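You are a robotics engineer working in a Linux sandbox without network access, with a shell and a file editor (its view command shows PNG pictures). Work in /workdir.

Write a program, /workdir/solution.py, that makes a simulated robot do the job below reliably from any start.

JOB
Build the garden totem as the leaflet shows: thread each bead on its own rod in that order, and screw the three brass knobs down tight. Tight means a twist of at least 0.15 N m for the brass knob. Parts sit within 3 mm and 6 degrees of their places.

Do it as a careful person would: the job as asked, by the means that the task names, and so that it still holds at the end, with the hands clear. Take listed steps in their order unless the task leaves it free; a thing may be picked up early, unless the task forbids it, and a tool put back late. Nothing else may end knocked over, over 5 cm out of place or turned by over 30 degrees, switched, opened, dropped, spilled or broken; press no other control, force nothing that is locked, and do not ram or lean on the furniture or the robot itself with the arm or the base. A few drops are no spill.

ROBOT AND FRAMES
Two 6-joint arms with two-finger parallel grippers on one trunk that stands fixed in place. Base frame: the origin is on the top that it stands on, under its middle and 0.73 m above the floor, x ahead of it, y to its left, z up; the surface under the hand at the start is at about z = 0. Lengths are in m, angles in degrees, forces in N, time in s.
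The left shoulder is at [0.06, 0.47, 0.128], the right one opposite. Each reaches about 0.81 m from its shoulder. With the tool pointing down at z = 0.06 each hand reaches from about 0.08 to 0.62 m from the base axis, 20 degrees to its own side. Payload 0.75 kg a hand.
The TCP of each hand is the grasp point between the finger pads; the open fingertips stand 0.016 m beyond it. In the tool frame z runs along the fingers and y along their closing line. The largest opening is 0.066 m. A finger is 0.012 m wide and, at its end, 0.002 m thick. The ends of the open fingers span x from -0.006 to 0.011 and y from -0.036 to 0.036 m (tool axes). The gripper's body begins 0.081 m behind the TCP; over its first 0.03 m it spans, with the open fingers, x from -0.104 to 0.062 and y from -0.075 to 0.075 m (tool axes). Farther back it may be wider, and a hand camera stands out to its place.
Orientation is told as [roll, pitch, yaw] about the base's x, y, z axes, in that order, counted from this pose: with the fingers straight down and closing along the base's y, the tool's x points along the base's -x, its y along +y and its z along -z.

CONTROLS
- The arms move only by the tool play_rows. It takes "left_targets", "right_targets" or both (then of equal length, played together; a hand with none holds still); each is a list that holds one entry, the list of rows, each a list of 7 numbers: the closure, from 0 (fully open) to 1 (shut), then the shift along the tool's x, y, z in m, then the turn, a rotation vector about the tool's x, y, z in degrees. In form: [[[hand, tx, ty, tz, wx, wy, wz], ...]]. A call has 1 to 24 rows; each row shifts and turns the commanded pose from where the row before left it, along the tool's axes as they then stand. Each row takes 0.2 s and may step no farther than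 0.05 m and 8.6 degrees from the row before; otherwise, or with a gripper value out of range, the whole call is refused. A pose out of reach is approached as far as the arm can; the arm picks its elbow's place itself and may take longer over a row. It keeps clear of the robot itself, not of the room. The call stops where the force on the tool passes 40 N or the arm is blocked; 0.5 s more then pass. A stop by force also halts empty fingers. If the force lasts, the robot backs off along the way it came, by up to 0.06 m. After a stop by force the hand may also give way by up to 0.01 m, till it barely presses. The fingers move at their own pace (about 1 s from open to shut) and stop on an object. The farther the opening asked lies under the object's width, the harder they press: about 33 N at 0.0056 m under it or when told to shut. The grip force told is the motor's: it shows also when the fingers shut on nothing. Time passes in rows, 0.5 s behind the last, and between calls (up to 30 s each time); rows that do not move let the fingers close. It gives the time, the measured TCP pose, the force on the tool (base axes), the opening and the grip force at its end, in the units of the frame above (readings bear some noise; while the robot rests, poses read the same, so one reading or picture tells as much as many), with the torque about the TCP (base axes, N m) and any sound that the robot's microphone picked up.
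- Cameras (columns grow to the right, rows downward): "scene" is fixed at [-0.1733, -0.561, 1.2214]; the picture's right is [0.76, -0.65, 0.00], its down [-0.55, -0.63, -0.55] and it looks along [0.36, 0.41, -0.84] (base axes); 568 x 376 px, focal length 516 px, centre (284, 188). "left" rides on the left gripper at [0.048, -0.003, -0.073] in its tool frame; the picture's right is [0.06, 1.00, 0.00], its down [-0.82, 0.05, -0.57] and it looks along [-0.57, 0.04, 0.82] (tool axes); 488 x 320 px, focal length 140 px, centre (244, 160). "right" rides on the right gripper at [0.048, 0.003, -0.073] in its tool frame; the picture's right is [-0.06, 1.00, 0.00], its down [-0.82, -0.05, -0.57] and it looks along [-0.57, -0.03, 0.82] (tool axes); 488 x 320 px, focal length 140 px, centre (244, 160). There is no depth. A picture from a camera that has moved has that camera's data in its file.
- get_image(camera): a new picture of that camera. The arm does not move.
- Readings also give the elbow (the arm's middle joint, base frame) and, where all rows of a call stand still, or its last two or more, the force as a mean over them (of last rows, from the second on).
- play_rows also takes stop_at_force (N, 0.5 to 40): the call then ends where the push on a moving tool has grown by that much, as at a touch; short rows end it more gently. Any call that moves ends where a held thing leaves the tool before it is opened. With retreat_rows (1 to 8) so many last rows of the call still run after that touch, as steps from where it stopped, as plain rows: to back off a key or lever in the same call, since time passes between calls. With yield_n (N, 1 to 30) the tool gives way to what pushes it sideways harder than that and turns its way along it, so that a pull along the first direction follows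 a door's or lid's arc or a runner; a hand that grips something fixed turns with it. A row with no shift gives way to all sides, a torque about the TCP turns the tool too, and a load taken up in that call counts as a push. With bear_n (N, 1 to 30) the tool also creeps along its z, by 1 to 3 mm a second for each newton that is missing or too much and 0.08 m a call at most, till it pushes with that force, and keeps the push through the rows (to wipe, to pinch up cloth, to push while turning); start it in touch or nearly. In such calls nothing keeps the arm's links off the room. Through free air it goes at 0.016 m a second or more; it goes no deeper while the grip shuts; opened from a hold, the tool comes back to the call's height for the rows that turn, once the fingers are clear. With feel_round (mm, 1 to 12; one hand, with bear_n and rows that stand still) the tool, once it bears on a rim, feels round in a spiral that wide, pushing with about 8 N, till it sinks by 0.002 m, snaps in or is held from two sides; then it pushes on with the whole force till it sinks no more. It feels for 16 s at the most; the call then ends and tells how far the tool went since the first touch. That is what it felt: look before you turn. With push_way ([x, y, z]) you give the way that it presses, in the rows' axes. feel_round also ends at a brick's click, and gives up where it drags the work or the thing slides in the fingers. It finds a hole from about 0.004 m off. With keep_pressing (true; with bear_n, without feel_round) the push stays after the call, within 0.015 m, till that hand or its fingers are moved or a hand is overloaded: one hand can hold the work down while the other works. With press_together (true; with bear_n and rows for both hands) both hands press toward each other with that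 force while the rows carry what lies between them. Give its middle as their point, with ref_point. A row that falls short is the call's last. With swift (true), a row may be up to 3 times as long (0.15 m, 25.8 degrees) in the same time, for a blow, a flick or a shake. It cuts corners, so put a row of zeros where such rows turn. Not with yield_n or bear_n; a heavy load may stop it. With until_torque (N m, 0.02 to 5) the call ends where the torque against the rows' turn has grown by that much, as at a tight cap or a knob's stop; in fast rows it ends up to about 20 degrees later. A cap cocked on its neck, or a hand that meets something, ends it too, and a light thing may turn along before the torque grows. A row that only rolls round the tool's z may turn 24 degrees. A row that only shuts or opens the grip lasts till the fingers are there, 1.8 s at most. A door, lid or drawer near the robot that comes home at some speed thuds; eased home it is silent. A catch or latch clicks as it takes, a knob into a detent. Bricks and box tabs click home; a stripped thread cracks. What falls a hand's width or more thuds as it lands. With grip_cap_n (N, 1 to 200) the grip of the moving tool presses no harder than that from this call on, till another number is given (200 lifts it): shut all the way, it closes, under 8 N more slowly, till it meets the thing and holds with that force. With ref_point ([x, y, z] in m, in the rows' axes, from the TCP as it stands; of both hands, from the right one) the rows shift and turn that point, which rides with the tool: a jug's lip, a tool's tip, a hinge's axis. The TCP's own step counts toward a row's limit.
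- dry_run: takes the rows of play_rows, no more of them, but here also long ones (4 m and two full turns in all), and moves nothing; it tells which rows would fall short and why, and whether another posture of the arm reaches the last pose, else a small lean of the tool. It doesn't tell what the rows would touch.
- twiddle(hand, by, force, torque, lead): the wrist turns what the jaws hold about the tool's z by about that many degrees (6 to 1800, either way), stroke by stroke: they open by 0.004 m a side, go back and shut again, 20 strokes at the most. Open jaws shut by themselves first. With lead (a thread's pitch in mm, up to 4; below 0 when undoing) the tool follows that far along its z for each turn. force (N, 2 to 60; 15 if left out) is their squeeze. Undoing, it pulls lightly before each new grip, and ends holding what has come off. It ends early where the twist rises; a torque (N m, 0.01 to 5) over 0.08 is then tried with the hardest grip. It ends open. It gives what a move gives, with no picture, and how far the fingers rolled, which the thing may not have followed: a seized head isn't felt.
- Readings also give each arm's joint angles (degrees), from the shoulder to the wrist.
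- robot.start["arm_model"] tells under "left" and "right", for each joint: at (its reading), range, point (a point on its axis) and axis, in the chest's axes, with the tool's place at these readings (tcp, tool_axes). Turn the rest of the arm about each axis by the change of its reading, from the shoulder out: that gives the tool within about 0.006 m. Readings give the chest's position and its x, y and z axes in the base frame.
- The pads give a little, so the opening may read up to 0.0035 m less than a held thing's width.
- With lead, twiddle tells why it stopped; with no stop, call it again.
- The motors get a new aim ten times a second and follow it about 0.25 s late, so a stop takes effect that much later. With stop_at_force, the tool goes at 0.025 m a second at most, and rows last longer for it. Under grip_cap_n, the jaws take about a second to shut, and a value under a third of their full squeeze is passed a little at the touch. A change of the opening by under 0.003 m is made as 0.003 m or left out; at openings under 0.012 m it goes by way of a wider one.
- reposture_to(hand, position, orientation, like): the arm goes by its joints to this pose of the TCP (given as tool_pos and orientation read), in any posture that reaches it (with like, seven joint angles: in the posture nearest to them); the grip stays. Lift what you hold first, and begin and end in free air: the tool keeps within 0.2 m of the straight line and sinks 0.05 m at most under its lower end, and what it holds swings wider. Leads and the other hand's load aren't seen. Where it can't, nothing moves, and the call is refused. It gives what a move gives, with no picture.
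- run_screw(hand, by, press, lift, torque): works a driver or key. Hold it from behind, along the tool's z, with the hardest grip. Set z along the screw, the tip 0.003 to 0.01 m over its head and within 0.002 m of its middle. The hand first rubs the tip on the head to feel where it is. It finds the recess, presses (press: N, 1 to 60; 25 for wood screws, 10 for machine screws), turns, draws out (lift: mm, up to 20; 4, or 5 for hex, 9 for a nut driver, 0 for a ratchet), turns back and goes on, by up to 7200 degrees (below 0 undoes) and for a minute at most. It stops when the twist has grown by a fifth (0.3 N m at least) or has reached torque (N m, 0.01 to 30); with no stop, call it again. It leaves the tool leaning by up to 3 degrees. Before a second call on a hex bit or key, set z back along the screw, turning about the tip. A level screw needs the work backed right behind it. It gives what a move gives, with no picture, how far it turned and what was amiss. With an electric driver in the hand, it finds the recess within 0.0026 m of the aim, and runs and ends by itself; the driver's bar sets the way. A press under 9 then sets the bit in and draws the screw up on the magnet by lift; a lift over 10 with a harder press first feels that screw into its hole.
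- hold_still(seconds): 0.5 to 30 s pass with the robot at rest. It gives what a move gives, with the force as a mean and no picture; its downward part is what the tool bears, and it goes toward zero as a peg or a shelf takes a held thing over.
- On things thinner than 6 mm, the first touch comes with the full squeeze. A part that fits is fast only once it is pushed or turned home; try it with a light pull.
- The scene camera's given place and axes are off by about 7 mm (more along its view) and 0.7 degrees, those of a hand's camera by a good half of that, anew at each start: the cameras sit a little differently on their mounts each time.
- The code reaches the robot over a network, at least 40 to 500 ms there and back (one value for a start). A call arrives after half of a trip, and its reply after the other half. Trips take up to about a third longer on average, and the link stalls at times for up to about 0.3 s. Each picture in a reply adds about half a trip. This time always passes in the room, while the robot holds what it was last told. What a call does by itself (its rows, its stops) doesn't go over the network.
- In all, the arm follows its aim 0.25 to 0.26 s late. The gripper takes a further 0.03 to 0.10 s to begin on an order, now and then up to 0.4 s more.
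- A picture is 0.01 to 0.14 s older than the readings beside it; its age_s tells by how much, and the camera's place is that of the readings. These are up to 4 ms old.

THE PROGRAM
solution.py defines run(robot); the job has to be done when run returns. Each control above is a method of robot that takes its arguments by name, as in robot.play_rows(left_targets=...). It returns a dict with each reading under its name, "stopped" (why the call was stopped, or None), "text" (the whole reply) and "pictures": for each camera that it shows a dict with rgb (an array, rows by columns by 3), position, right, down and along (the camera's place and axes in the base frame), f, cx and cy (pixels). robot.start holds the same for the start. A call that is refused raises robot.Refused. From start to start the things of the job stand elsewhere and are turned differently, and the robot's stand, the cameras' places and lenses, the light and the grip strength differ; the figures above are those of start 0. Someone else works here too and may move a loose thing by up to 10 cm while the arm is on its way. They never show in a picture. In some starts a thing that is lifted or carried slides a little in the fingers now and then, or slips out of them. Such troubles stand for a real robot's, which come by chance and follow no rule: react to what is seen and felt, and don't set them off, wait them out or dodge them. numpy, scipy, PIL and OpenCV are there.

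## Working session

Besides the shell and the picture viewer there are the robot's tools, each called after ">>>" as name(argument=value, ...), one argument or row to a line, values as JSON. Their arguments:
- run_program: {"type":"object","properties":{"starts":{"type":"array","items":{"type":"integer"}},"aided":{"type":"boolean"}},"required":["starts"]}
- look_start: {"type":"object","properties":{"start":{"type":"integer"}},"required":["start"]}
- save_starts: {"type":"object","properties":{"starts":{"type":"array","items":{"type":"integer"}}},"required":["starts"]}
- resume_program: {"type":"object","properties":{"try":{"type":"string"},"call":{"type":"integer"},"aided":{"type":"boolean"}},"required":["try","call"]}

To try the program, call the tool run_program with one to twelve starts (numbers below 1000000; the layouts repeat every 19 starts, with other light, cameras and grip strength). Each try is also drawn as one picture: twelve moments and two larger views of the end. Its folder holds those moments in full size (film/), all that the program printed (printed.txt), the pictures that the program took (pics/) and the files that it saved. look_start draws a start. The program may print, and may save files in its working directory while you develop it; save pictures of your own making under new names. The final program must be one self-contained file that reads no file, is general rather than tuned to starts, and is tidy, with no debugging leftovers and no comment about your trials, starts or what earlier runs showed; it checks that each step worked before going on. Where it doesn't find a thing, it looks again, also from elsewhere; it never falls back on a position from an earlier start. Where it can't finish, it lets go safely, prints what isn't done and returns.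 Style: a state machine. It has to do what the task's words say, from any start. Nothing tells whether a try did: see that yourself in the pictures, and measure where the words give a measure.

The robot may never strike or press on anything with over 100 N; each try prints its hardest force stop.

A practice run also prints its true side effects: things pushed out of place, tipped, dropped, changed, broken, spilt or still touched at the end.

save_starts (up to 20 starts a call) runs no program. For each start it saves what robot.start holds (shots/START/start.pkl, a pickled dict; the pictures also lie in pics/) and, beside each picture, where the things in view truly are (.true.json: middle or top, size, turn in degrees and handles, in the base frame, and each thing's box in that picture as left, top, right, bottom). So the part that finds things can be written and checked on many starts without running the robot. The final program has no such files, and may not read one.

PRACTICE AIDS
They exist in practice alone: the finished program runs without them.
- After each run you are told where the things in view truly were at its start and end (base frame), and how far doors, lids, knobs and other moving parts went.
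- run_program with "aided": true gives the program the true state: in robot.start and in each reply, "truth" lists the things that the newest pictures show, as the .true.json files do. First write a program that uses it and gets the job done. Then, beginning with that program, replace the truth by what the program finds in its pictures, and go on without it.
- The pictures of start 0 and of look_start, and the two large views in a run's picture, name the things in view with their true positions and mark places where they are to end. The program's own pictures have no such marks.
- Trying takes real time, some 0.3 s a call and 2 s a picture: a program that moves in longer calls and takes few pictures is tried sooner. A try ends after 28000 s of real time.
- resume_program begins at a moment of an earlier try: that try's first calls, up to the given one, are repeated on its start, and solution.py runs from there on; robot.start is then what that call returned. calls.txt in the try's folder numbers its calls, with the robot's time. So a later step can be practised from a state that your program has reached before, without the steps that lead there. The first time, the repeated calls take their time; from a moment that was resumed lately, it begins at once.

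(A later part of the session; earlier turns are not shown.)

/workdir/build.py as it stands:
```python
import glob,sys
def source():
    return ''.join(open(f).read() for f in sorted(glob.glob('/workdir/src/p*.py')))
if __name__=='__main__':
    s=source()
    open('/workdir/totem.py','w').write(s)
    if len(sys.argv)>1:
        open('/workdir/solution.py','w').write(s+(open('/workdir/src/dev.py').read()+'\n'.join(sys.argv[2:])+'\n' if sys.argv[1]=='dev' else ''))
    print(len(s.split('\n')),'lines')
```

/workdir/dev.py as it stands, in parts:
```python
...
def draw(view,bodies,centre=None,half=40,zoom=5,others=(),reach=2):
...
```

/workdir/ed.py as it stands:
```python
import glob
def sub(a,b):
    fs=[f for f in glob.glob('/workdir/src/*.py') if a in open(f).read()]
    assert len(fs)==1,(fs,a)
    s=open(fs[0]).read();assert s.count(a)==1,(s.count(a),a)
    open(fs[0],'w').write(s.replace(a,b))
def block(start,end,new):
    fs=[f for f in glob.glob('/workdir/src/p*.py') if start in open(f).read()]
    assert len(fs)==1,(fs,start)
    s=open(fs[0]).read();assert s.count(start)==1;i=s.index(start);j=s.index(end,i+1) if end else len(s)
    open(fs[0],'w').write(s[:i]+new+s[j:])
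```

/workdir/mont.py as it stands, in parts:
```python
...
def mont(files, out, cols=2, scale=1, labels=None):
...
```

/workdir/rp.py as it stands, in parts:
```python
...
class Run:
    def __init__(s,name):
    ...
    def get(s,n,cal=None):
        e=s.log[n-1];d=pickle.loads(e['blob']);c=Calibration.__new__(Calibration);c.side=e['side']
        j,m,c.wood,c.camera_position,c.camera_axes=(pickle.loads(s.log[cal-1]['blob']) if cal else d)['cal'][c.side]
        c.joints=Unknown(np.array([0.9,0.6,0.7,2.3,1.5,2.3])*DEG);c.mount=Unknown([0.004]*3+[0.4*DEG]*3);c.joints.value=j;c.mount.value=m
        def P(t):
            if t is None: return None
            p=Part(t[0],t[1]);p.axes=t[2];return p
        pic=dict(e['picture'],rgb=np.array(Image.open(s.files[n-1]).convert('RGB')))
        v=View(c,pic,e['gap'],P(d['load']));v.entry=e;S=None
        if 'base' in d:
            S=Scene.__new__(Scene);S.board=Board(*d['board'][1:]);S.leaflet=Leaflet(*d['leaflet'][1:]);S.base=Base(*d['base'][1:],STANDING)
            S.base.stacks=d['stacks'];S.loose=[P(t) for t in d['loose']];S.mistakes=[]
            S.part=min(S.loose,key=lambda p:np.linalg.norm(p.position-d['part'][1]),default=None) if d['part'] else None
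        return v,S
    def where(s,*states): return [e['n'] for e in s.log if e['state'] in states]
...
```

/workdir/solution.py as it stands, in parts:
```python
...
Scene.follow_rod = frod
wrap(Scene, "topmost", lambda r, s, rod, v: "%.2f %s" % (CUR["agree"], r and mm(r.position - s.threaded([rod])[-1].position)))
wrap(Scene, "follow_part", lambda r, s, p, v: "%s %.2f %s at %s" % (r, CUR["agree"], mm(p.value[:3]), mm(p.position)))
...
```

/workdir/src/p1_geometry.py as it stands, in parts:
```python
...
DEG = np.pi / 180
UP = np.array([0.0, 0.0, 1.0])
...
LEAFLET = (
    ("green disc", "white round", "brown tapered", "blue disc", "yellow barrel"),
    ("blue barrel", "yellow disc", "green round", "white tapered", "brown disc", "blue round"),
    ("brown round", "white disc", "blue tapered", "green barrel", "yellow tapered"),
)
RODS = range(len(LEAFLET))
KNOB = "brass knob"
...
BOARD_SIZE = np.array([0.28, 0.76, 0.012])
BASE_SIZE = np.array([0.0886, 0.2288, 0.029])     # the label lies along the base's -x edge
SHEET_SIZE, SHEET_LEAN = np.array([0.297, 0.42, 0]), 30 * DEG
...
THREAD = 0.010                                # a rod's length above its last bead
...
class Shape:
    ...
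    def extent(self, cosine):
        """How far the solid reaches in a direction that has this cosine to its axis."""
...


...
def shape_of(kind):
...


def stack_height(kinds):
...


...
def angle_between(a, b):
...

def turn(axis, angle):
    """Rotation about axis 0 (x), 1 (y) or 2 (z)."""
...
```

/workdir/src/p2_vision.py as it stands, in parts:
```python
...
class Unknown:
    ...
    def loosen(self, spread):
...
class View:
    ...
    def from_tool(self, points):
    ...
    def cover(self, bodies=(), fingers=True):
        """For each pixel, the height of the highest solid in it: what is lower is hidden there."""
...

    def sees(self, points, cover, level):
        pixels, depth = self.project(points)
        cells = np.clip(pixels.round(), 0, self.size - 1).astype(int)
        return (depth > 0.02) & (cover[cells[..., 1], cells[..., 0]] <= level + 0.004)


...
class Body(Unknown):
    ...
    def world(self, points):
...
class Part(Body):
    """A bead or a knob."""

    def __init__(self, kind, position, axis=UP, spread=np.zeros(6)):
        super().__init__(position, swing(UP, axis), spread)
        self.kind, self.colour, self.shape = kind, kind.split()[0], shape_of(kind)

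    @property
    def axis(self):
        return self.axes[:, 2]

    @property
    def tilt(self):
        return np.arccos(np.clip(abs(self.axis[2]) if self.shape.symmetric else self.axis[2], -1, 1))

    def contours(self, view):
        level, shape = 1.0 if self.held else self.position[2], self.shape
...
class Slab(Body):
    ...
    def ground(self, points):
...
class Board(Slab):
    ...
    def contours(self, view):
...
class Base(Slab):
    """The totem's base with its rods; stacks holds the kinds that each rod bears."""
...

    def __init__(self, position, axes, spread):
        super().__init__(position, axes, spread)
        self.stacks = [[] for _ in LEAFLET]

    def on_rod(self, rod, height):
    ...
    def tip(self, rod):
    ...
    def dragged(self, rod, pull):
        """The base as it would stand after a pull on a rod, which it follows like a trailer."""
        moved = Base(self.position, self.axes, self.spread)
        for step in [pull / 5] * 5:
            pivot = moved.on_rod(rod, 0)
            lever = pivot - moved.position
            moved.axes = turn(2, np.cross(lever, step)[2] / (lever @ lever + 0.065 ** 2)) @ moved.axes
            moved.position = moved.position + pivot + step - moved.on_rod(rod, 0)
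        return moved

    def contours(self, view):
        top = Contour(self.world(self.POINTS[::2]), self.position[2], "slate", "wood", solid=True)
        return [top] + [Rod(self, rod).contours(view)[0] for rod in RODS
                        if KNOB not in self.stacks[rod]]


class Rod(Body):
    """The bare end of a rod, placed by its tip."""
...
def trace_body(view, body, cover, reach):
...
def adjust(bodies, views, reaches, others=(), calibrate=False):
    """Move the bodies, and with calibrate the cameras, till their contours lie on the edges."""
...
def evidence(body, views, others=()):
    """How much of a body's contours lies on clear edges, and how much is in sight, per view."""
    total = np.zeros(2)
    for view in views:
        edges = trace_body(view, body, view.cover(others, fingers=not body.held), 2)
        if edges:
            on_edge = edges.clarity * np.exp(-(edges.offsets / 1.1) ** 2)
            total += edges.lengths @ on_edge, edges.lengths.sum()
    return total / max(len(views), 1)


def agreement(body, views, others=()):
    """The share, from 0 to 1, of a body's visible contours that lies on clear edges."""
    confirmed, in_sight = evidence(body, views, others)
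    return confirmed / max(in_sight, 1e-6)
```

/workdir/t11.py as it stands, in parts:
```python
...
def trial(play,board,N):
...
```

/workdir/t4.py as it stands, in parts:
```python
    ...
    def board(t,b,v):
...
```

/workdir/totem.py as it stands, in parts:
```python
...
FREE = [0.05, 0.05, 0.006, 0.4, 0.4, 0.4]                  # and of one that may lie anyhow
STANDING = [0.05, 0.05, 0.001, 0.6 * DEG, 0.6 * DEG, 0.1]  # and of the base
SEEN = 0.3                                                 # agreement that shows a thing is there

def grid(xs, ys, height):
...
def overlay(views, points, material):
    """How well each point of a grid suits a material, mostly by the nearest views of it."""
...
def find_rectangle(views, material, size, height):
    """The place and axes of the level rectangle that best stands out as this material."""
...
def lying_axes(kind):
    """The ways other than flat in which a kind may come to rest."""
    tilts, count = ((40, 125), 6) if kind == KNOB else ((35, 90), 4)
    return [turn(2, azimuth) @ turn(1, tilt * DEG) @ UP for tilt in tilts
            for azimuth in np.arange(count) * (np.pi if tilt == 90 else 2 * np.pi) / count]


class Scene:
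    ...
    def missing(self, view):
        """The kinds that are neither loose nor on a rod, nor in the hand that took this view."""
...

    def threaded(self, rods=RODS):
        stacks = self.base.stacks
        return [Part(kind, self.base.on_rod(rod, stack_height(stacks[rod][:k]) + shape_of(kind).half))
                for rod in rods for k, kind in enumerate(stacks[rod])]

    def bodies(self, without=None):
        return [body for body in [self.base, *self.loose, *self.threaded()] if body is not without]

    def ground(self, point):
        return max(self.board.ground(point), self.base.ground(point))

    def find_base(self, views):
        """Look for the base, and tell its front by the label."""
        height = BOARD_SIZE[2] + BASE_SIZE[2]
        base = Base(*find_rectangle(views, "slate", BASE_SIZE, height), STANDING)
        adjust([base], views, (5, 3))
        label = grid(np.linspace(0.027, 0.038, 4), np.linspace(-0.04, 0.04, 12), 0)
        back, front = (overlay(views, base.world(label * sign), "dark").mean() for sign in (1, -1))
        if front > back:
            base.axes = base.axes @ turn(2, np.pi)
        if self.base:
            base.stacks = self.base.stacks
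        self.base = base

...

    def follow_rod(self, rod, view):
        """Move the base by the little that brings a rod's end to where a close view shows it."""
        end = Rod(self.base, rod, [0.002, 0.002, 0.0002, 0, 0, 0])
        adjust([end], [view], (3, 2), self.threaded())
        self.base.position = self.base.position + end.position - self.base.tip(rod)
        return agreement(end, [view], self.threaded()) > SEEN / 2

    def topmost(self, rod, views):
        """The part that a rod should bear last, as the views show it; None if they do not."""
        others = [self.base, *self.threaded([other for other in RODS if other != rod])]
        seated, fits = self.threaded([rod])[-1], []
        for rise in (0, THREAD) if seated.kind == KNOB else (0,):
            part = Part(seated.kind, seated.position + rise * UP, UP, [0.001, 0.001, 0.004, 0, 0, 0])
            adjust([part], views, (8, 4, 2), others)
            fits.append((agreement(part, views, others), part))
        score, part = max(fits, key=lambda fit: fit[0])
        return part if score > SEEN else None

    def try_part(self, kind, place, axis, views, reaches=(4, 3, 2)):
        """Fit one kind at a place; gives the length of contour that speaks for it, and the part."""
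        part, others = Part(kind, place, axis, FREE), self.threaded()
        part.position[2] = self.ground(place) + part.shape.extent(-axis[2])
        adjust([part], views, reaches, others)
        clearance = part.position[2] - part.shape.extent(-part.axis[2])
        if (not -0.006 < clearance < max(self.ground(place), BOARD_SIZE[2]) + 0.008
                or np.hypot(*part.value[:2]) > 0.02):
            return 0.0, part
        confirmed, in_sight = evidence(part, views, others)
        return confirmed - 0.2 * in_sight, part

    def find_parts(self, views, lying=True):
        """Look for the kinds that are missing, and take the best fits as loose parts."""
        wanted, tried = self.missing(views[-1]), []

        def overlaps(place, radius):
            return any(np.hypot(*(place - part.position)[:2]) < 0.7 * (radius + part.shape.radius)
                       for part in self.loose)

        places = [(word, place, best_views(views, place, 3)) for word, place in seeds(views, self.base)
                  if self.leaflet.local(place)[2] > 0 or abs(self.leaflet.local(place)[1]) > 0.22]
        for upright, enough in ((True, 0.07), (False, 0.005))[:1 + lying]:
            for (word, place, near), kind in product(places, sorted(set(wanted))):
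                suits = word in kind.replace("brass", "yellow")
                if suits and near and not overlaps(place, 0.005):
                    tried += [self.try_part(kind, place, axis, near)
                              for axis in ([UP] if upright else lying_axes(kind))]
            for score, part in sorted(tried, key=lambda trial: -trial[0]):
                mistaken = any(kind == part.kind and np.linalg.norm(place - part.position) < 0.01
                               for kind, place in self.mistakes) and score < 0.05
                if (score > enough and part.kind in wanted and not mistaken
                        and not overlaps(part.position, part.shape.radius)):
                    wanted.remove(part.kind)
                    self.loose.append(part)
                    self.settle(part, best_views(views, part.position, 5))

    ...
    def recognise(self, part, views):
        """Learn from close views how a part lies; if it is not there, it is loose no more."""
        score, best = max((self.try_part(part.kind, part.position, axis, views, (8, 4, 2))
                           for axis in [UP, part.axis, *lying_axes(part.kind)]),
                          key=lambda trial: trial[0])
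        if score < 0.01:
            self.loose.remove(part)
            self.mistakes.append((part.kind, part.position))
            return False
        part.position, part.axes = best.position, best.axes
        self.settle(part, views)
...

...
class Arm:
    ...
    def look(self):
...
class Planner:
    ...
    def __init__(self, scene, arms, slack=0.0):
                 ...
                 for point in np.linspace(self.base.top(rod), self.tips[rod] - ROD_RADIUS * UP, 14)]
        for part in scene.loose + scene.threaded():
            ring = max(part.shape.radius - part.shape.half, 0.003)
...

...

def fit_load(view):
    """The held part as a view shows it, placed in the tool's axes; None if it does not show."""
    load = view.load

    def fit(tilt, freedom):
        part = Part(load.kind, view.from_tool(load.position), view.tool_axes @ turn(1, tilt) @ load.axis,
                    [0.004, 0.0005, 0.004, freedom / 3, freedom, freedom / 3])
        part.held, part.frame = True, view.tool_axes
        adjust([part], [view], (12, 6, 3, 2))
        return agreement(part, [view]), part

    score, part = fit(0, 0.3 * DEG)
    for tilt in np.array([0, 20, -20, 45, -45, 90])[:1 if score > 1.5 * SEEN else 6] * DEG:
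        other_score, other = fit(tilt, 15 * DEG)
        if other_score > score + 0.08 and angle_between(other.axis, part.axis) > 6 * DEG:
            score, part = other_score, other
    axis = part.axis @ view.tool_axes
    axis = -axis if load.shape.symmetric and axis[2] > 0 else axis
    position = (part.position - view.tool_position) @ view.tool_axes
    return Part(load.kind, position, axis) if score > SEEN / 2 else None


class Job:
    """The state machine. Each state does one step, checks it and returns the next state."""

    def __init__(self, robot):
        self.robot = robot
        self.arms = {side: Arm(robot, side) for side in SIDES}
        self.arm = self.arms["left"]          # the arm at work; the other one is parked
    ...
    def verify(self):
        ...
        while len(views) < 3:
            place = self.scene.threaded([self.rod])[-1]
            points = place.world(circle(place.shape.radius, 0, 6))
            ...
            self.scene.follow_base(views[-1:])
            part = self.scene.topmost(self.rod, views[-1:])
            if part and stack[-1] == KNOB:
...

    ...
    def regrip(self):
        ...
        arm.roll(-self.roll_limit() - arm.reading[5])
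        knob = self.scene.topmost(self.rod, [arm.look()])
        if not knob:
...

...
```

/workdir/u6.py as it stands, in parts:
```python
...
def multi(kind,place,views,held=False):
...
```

View /workdir/v/m.png

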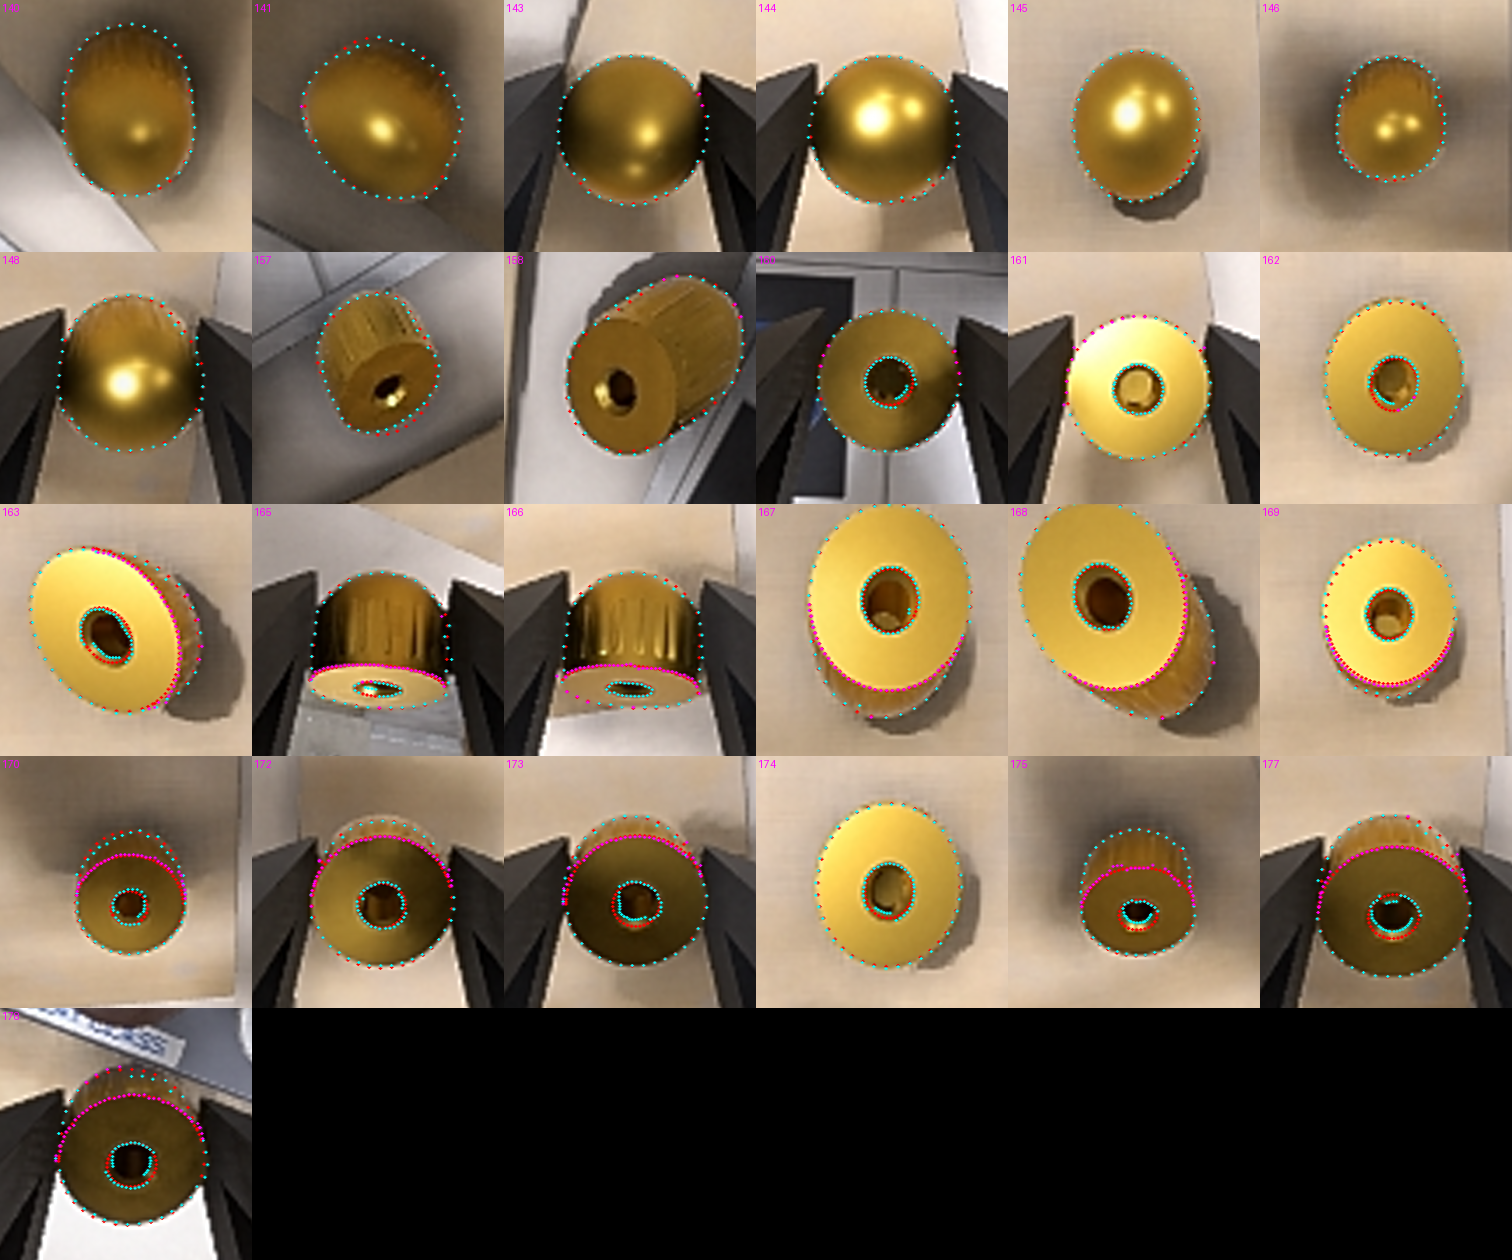

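```bash
cd /workdir && cat > u7.py <<'EOF'
from u6 import *
R=Run('023_start3');vs=[R.get(n)[0] for n in (157,158)];S=R.get(157)[1];print(S.part.position,S.part.axis)
for V in (vs,vs[:1],vs[1:]):
    for place in (S.part.position,np.array([0.5142,0.0066,0.0139])):
        o=multi(KNOB,place,V);print([('%.0f'%(s*1000),round(p.tilt/DEG),(p.position*1000).round().tolist()) for s,p in o[:4]])
p=Part(KNOB,[0.5142,0.0066,0.0139],-multi(KNOB,S.part.position,vs)[0][1].axis,FREE)
for r in (6,4,3,2,2):
    adjust([p],vs,(r,));print(evidence(p,vs),p.tilt/DEG,p.position)
mont([draw(v,[p],p.position,36,5) for v in vs],'v/m.png',2,1)
EOF
python u7.py
```

```text
[0.5149 0.0042 0.0146] [ 0.1746 -0.8302  0.5294]
[('45', 55, [514.0, 7.0, 14.0]), ('43', 48, [514.0, 7.0, 14.0]), ('37', 32, [515.0, 7.0, 15.0]), ('34', 42, [520.0, 7.0, 12.0])]
[('63', 125, [520.0, 7.0, 10.0]), ('43', 47, [514.0, 7.0, 14.0]), ('41', 55, [514.0, 7.0, 14.0]), ('33', 41, [519.0, 8.0, 12.0])]
[('73', 125, [520.0, 7.0, 9.0]), ('62', 122, [520.0, 7.0, 9.0]), ('51', 157, [519.0, 7.0, 12.0]), ('51', 60, [520.0, 7.0, 13.0])]
[('73', 125, [520.0, 7.0, 9.0]), ('70', 125, [520.0, 7.0, 9.0]), ('53', 59, [520.0, 7.0, 13.0]), ('50', 157, [519.0, 7.0, 12.0])]
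[('52', 76, [518.0, 10.0, 15.0]), ('46', 141, [519.0, 8.0, 11.0]), ('41', 44, [514.0, 9.0, 17.0]), ('40', 45, [519.0, 8.0, 12.0])]
[('54', 76, [518.0, 10.0, 14.0]), ('46', 139, [517.0, 9.0, 14.0]), ('43', 49, [514.0, 8.0, 15.0]), ('39', 34, [513.0, 13.0, 20.0])]
[0.0352 0.1467] 116.71816550819845 [0.516  0.0074 0.014 ]
[0.0421 0.1439] 110.28480994590299 [0.5173 0.0074 0.0134]
[0.0547 0.1436] 108.36169427042043 [0.5179 0.0073 0.0127]
[0.0529 0.1437] 108.35526490941692 [0.5181 0.0073 0.0124]
[0.0549 0.1437] 108.39352467152024 [0.5183 0.0073 0.0124]
```

```bash
cd /workdir && cat > u8.py <<'EOF'
from u6 import *
R=Run('023_start3');rng=np.random.default_rng(0)
AX=[UP,-UP]+[turn(2,a*60*DEG)@turn(1,t*DEG)@UP for t in (45,90,125,155) for a in range(6)]
AX2=[UP,-UP]+[turn(2,a*360/c*DEG)@turn(1,t*DEG)@UP for t,c in ((45,6),(90,10),(125,10),(155,6)) for a in range(c)]
def A(place,vs,AX=AX):
    out=[]
    for ax in AX:
        p=Part(KNOB,place,ax,FREE);adjust([p],vs,(10,6,3,2));c,s=evidence(p,vs);out.append((c-0.2*s,p))
    return max(out,key=lambda o:o[0])
def B(place,vs,AX=AX):
    out=[]
    for ax in AX:
        p=Part(KNOB,place,ax,[0.05,0.05,0.006,0,0,0]);adjust([p],vs,(10,5));p.loosen(FREE);adjust([p],vs,(5,3,2));c,s=evidence(p,vs);out.append((c-0.2*s,p))
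    return max(out,key=lambda o:o[0])
def C(place,vs):
    a=A(place,vs);b=A(a[1].position,vs);return max(a,b,key=lambda o:o[0])
def D(place,vs): return B(place,vs,AX2)
def E(place,vs):
    out=[]
    for ax in AX2:
        p=Part(KNOB,place,ax,[0.05,0.05,0.006,0,0,0]);adjust([p],vs,(10,5));c,s=evidence(p,vs);out.append((c-0.2*s,p))
    o2=[]
    for _,p in sorted(out,key=lambda o:-o[0])[:12]:
        p.loosen(FREE);adjust([p],vs,(5,3,2,2));c,s=evidence(p,vs);o2.append((c-0.2*s,p))
    return max(o2,key=lambda o:o[0])
G=[((157,158),125,[520,7,10]),((162,163),180,[384,360,24]),((169,170),157,[410,364,24]),((140,141),0,[471,-65,22])]
for f in (A,B,C,D,E):
    t=time.process_time();o=[]
    for g,tt,c in G:
        vs=[R.get(n)[0] for n in g];rng=np.random.default_rng(0)
        o.append([round(f(np.array(c)/1000+rng.normal(0,0.003,3),vs)[1].tilt/DEG) for k in range(6 if tt==125 else 2)])
    print(f.__name__,'%.1fs'%((time.process_time()-t)/12),o)
EOF
python u8.py
```

```text
A 0.7s [[125, 125, 57, 125, 125, 125], [176, 177], [158, 158], [0, 2]]
B 0.8s [[125, 125, 125, 125, 132, 125], [177, 177], [157, 157], [0, 1]]
C 1.4s [[125, 125, 125, 125, 125, 125], [176, 177], [157, 158], [3, 2]]
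D 1.1s [[125, 125, 125, 125, 132, 125], [177, 177], [157, 157], [0, 1]]
E 0.7s [[126, 125, 125, 125, 46, 125], [177, 176], [157, 158], [1, 1]]
```

```bash
cd /workdir && python - <<'EOF'
from ed import *
sub('''BASE_SIZE = np.array([0.0886, 0.2288, 0.029]) ''','''BASE_SIZE = np.array([0.0886, 0.2288, 0.0295])''')
sub('''    @property
    def level(self):''','''    def threaded(self, rod):
        """The parts on a rod, each where it sits when it is home."""
        stack = self.stacks[rod]
        return [Part(kind, self.on_rod(rod, stack_height(stack[:k]) + shape_of(kind).half))
                for k, kind in enumerate(stack)]

    @property
    def parts(self):
        return [part for rod in RODS for part in self.threaded(rod)]

    def levelled(self):
        """A copy that stands level on the board."""
        return Base(np.r_[self.position[:2], BOARD_SIZE[2] + BASE_SIZE[2]],
                    self.level.T @ self.axes, self.stacks)

    @property
    def level(self):''')
sub('''    def __init__(self, position, axes, spread):
        super().__init__(position, axes, spread)
        self.stacks = [[] for _ in LEAFLET]
''','''    def __init__(self, position, axes, stacks):
        super().__init__(position, axes, [0.05, 0.05, 0.001, 0.4 * DEG, 0.4 * DEG, 0.1])
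        self.stacks = [list(stack) for stack in stacks]
''')
sub('moved = Base(self.position, self.axes, self.spread)','moved = self.levelled()')
sub('''        return [top] + [Rod(self, rod).contours(view)[0] for rod in RODS
                        if KNOB not in self.stacks[rod]]
''','''        rods = [Rod(self, rod) for rod in RODS if KNOB not in self.stacks[rod]]
        return [top] + [contour for body in rods + self.parts for contour in body.contours(view)]
''')
sub('''STANDING = [0.05, 0.05, 0.001, 0.6 * DEG, 0.6 * DEG, 0.1]  # and of the base
''','')
block('    def threaded(self, rods=RODS):','    def ground(self, point):','''    def bodies(self, without=None):
        return [body for body in [self.base, *self.loose] if body is not without]

''')
block('        base = Base(*find_rectangle(views, "slate"','    def follow_rod','''        stacks = self.base.stacks if self.base else [[] for _ in RODS]
        base = Base(*find_rectangle(views, "slate", BASE_SIZE, height), [[] for _ in RODS])
        adjust([base], views, (5, 3))
        label = grid(np.linspace(0.027, 0.038, 4), np.linspace(-0.04, 0.04, 12), 0)
        back, front = (overlay(views, base.world(label * sign), "dark").mean() for sign in (1, -1))
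        self.base = Base(base.position, base.axes @ turn(2, np.pi * (front > back)), stacks)

    def follow_base(self, views):
        """Fit the base anew from where it stood; False, and no change, if it is not found there."""
        before, self.base = self.base, self.base.levelled()
        for reaches in ((9, 5), (3, 2)):
            adjust([self.base], views, reaches, self.bodies())
        found = agreement(self.base, views, self.bodies()) > SEEN
        self.base = self.base if found else before
        return found

''')
block('    def follow_rod(self, rod, view):','    def find_parts(','''    def follow_rod(self, rod, view):
        """Move the base by the little that brings a rod's end to where a close view shows it."""
        end = Rod(self.base, rod, [0.001, 0.001, 0.0002, 0, 0, 0])
        adjust([end], [view], (2, 2), [self.base])
        self.base.position = self.base.position + end.position - self.base.tip(rod)
        return agreement(end, [view], [self.base]) > SEEN / 2

    def topmost(self, rod, view):
        """The part that a rod should bear last, as a view shows it; None if it does not."""
        seated, fits = self.base.threaded(rod)[-1], []
        rest = Base(self.base.position, self.base.axes, self.base.stacks)
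        rest.stacks[rod] = rest.stacks[rod][:-1]
        view = view.behind([rest] if seated.kind != KNOB else [])
        for rise in (0, THREAD) if seated.kind == KNOB else (0,):
            part = Part(seated.kind, seated.position + rise * UP, UP, [0.001, 0.001, 0.004, 0, 0, 0])
            adjust([part], [view], (8, 4, 2))
            fits.append((agreement(part, [view]), part))
        score, part = max(fits, key=lambda fit: fit[0])
        return part if score > SEEN else None

    def try_part(self, kind, place, axis, views, close=False):
        """Fit one kind at a place; gives the merit of the fit, and the part."""
        part = Part(kind, place, axis, FREE[:3] + [0, 0, 0])
        part.position[2] = self.ground(place) + part.shape.extent(-axis[2])
        adjust([part], views, (10, 5) if close else ())
        part.loosen(FREE)
        adjust([part], views, (4, 3, 2))
        clearance = part.position[2] - part.shape.extent(-part.axis[2])
        resting = -0.006 < clearance < max(self.ground(place), BOARD_SIZE[2]) + 0.008
        near = np.hypot(*(part.position - place)[:2]) < 0.02
        return merit(part, views) if resting and near else 0.0, part

''')
sub('''        wanted, tried = self.missing(views[-1]), []
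''','''        wanted, tried = self.missing(views[-1]), []
        views = [view.behind(self.base.parts) for view in views]
''')
sub('''        score, best = max((self.try_part(part.kind, part.position, axis, views, (8, 4, 2))
''','''        views = [view.behind(self.base.parts) for view in views]
        score, best = max((self.try_part(part.kind, part.position, axis, views, close=True)
''')
sub('''    tilts, count = ((40, 125), 6) if kind == KNOB else ((35, 90), 4)
    return [turn(2, azimuth) @ turn(1, tilt * DEG) @ UP for tilt in tilts
            for azimuth in np.arange(count) * (np.pi if tilt == 90 else 2 * np.pi) / count]
''','''    ways = ([(45, range(0, 360, 60)), (90, range(0, 360, 60)), (135, range(0, 360, 60)), (180, [0])]
            if kind == KNOB else [(35, range(0, 360, 90)), (90, range(0, 180, 45))])
    return [turn(2, azimuth * DEG) @ turn(1, tilt * DEG) @ UP
            for tilt, azimuths in ways for azimuth in azimuths]
''')
sub('''    def sees(self, points, cover, level):''','''    def behind(self, bodies):
        """A copy of this view in which these bodies hide what is lower than they are."""
        view = copy(self)
        view.bare = self.cover(bodies)
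        return view

    def sees(self, points, cover, level):''')
sub('''        edges = trace_body(view, body, view.cover(others, fingers=not body.held), 2)
''','''        cover = view.cover(others, fingers=not body.held) if others or body.held else view.bare
        edges = trace_body(view, body, cover, 2)
''')
sub('''def agreement(body, views, others=()):''','''def merit(body, views):
    """The length of contour that speaks for a body, less a toll on all that should show."""
    confirmed, in_sight = evidence(body, views)
    return confirmed - 0.2 * in_sight


def agreement(body, views, others=()):''')
sub('for part in scene.loose + scene.threaded():','for part in scene.loose + self.base.parts:')
block('def fit_load(view):','class Job:','''def fit_load(view):
    """The held part as a view shows it, placed in the tool's axes; None if it does not show.

    It keeps the tilt that it was thought to have, unless another one fits clearly better.
    """
    load = view.load

    def fit(tilt, freedom):
        part = Part(load.kind, view.from_tool(load.position),
                    view.tool_axes @ turn(1, tilt * DEG) @ load.axis, [0.004, 0.0005, 0.004, 0, 0, 0])
        part.held, part.frame = True, view.tool_axes
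        adjust([part], [view], (12, 6))
        part.spread[3:] = freedom / 3, freedom, freedom / 3
        adjust([part], [view], (5, 3, 2))
        return merit(part, [view]), part

    kept, part = fit(0, 0.0)
    tilts = range(0, 180 if load.shape.symmetric else 360, 30)
    best, other = max((fit(tilt, 15 * DEG) for tilt in tilts), key=lambda trial: trial[0])
    if best > 1.2 * kept + 0.003 and angle_between(other.axis, part.axis) > 5 * DEG:
        part = other
    axis = part.axis @ view.tool_axes
    axis = -axis if load.shape.symmetric and axis[2] > 0 else axis
    position = (part.position - view.tool_position) @ view.tool_axes
    return Part(load.kind, position, axis) if agreement(part, [view]) > SEEN / 2 else None


''')
sub('''self.scene.threaded([self.rod])[-1]''','''self.base.threaded(self.rod)[-1]''')
sub('self.scene.topmost(self.rod, views[-1:])','self.scene.topmost(self.rod, views[-1])')
sub('self.scene.topmost(self.rod, [arm.look()])','self.scene.topmost(self.rod, arm.look())')
sub('s.threaded([rod])[-1]','s.base.threaded(rod)[-1]')
EOF
sed -i "s/S.base=Base(\*d\['base'\]\[1:\],STANDING)/S.base=Base(*d['base'][1:],d['stacks'])/" rp.py
python build.py; cat > u9.py <<'EOF'
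from rp import *
ims=[];L=[]
for name in sys.argv[1:]:
    R=Run(name);base=R.get(21)[1].base;seen={}
    for n in R.where('aim'):
        v,S=R.get(n);rod=v.entry['rod'];k=v.load.kind;seen[k]=seen.get(k,0)+1
        if seen[k]>1 and k!=KNOB: continue
        S.base=Base(base.position,base.axes,S.base.stacks);t0=S.base.tip(rod)
        S.follow_base([v]);a=agreement(S.base,[v],S.bodies());t1=S.base.tip(rod);val=S.base.value;S.follow_rod(rod,v);t2=S.base.tip(rod);base=S.base
        l=fit_load(v)
        print(n,v.calibration.side[0],rod,'%-14s %.2f'%(k,a),(t1*1000).round(1),((t2-t1)*1000).round(1)[:2],(val[3:]/DEG).round(1),'%.2f'%agreement(Rod(S.base,rod),[v],[S.base]),'load',(l.position*1000).round(1),round(angle_between(l.axis,v.load.axis)/DEG))
        ims.append(draw(v,[Rod(S.base,rod)],t2,18,5.4));L.append(str(n))
mont(ims,'v/m.png',8,1,L)
EOF
python u9.py 023_start3 023_start0 023_start1
```

```text
1883 lines
23 l 0 green disc     0.80 [310.3  91.9 162.3] [-0.1  0. ] [ 0.  -0.2  0. ] 0.36 load [2.1 0.1 7. ] 0
27 l 1 blue barrel    0.74 [309.9  10.7 189.8] [0.2 0.1] [ 0.4 -0.2  0.1] 0.38 load [2.  0.1 3.4] 0
31 l 2 brown round    0.61 [309.2 -68.8 166.7] [-0.2 -0. ] [ 0.3 -0.  -0.3] 0.44 load [2.8 0.1 6.5] 0
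35 r 0 white round    0.71 [311.4  91.5 161.5] [-0.1 -0.3] [-0.1  0.4  0.5] 0.35 load [ 1.4 -0.2  7.8] 0
42 l 1 yellow disc    0.62 [309.9  10.7 190. ] [-0.3  0.2] [ 0.3 -0.2 -0.4] 0.36 load [2.8 0.  6.2] 0
46 l 2 white disc     0.64 [311.1 -69.5 167.4] [0.1 0.1] [ 0.4 -0.1 -0.1] 0.27 load [2.6 0.  7.4] 0
56 r 0 brown tapered  0.57 [312.8  93.1 160.6] [-0.8 -0.6] [-0.6  0.9  0.3] 0.40 load [ 3.5 -0.1  6.6] 0
60 r 1 green round    0.75 [310.6  11.5 190.8] [-0.1 -0. ] [ 0.1  0.2 -0. ] 0.41 load [ 2.3 -0.2  4.3] 0
66 r 2 blue tapered   0.68 [310.3 -68.6 169.3] [-0.1 -0.1] [ 0.1  0.1 -0.2] 0.40 load [ 1.6 -0.  12.5] 0
72 l 0 blue disc      0.85 [310.1  91.9 163. ] [0.1 0.2] [ 0.2 -0.3  0.1] 0.32 load [4.  0.2 7.8] 0
76 l 1 white tapered  0.66 [308.9  10.9 191.7] [0.1 0.3] [-0.1 -0.5 -0.1] 0.37 load [4.5 0.1 8.1] 0
100 l 0 yellow barrel  0.76 [309.7  92.4 163.5] [-0.3 -0.1] [-0.3 -0.5  0.1] 0.38 load [3.3 0.1 1.8] 0
104 r 1 brown disc     0.58 [309.5  11.9 189.5] [ 0.4 -0.8] [ 0.1 -0.1 -0.1] 0.35 load [ 0.8 -0.   9.1] 0
120 r 1 blue round     0.69 [309.6  10.7 191.4] [0.3 0.1] [ 0.4 -0.1 -0.1] 0.40 load [ 2.2 -0.2  4.4] 0
149 l 0 brass knob     0.63 [309.8  92.2 164.2] [-0.  -0.3] [-0.1 -0.4  0.2] 0.39 load [-1.1  0.1  6.1] 0
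178 l 1 brass knob     0.57 [314.7  12.7 190.4] [0. 0.] [ 0.3  0.1 -1.3] 0.32 load [ 0.6 -0.2 13.4] 177
23 l 0 green disc     0.67 [215.4 -21.8 161.6] [ 0.  -0.2] [0.1 0.1 1.4] 0.39 load [ 4.1 -0.1  7.5] 0
27 l 1 blue barrel    0.66 [280.8  23.6 189. ] [ 0.1 -0. ] [-0.   0.3 -1.4] 0.44 load [ 3.5 -0.   3.9] 0
31 l 2 brown round    0.66 [346.5  69.  167.7] [-0.2  0.3] [-0.   0.1 -0. ] 0.43 load [ 4.  -0.1  3.1] 0
35 r 0 white round    0.63 [214.  -23.9 162. ] [-0.3 -0.2] [ 0.4 -0.2  0.8] 0.27 load [ 2.1 -0.2  4.4] 0
39 r 1 yellow disc    0.50 [280.1  22.2 190.4] [ 0. -0.] [ 0.1  0.1 -0.7] 0.35 load [ 2.5 -0.  10.5] 0
43 l 2 white disc     0.69 [346.5  69.1 168.1] [-0.3  0.3] [-0.1  0.1 -0. ] 0.31 load [ 3.3 -0.1  8.6] 0
47 r 0 brown tapered  0.81 [214.  -24.  162.2] [0.1 0.1] [ 0.2 -0.3  0.3] 0.41 load [ 3.3 -0.1  6.9] 0
51 r 1 green round    0.57 [279.4  22.4 190.8] [-0.1 -0.1] [ 0.3 -0.2 -0.1] 0.36 load [ 3.3 -0.   6. ] 0
72 l 0 blue disc      0.65 [214.1 -23.  160.6] [0.7 0.8] [ 0.5 -0.1  0.8] 0.40 load [ 2.9 -0.1  8.1] 0
76 l 1 white tapered  0.68 [280.5  23.3 190.5] [-0.5  0.7] [ 0.2  0.2 -0.9] 0.35 load [ 3.1 -0.1  6. ] 0
91 r 2 blue tapered   0.57 [345.2  67.3 169. ] [-0.4  0.1] [ 0.3 -0.   0.1] 0.43 load [2.9 0.1 6.7] 0
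95 r 2 green barrel   0.48 [344.7  68.1 169.3] [ 0.5 -0.5] [-0.3 -0.5 -0.2] 0.40 load [ 1.6 -0.2  5.6] 0
113 r 1 brown disc     0.63 [280.3  21.9 190.6] [ 0.4 -0.1] [ 0.  -0.1 -0. ] 0.37 load [ 4.4 -0.   7.6] 0
117 l 2 yellow tapered 0.60 [347.4  68.5 167.6] [0.2 0.1] [-0.2  0.5 -0. ] 0.32 load [1.9 0.  6.5] 0
123 l 0 yellow barrel  0.65 [215.2 -21.9 162.2] [0.5 0.8] [ 0.1  0.2 -0.5] 0.40 load [ 3.1 -0.2  7.8] 0
127 r 1 blue round     0.60 [281.3  21.8 191. ] [ 0.3 -0.4] [-0.   0.2  0.9] 0.36 load [0.6 0.  3.4] 0
23 l 0 green disc     0.66 [353.7  21.9 162.4] [0.2 0.1] [ 0.2 -0.5 -0.2] 0.40 load [ 2.3  0.1 14. ] 0
27 l 1 blue barrel    0.60 [273.2  18.2 189.9] [-0.  -0.1] [ 0.2 -0.6 -0.1] 0.39 load [3.4 0.1 4. ] 0
31 l 2 brown round    0.51 [193.5  14.2 165.8] [-0.   0.3] [-0.  -0.7  0.1] 0.42 load [1.9 0.1 3.5] 0
35 r 0 white round    0.56 [353.1  23.9 161.8] [ 0.5 -0.1] [-0.4 -0.8 -0.3] 0.33 load [ 2.4 -0.1  5.5] 0
39 r 1 yellow disc    0.54 [273.9  18.7 188.9] [-0.3 -0.1] [-0.1 -0.5  0.4] 0.30 load [ 3.6 -0.   6.7] 0
45 l 2 white disc     0.56 [193.3  14.6 166.6] [0.2 0.1] [ 0.  -0.6 -0.3] 0.38 load [3.  0.  6.2] 0
49 r 0 brown tapered  0.52 [355.1  22.7 161.5] [-0.4 -0.1] [-0.1 -0.2 -0.1] 0.39 load [4.8 0.1 6.3] 0
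53 r 1 green round    0.60 [274.6  20.1 188.7] [-0.3 -0.7] [-0.4 -0.1  0.2] 0.39 load [2.3 0.  2.4] 0
59 r 2 blue tapered   0.53 [195.3  16.4 165.2] [ 0.1 -0.8] [-0.1 -0.4 -0.3] 0.39 load [ 1.2 -0.3  5.2] 0
63 l 0 blue disc      0.76 [354.1  21.6 162.4] [-0.9  0.4] [ 0.3 -0.4  0.2] 0.31 load [3.8 0.1 8. ] 0
```

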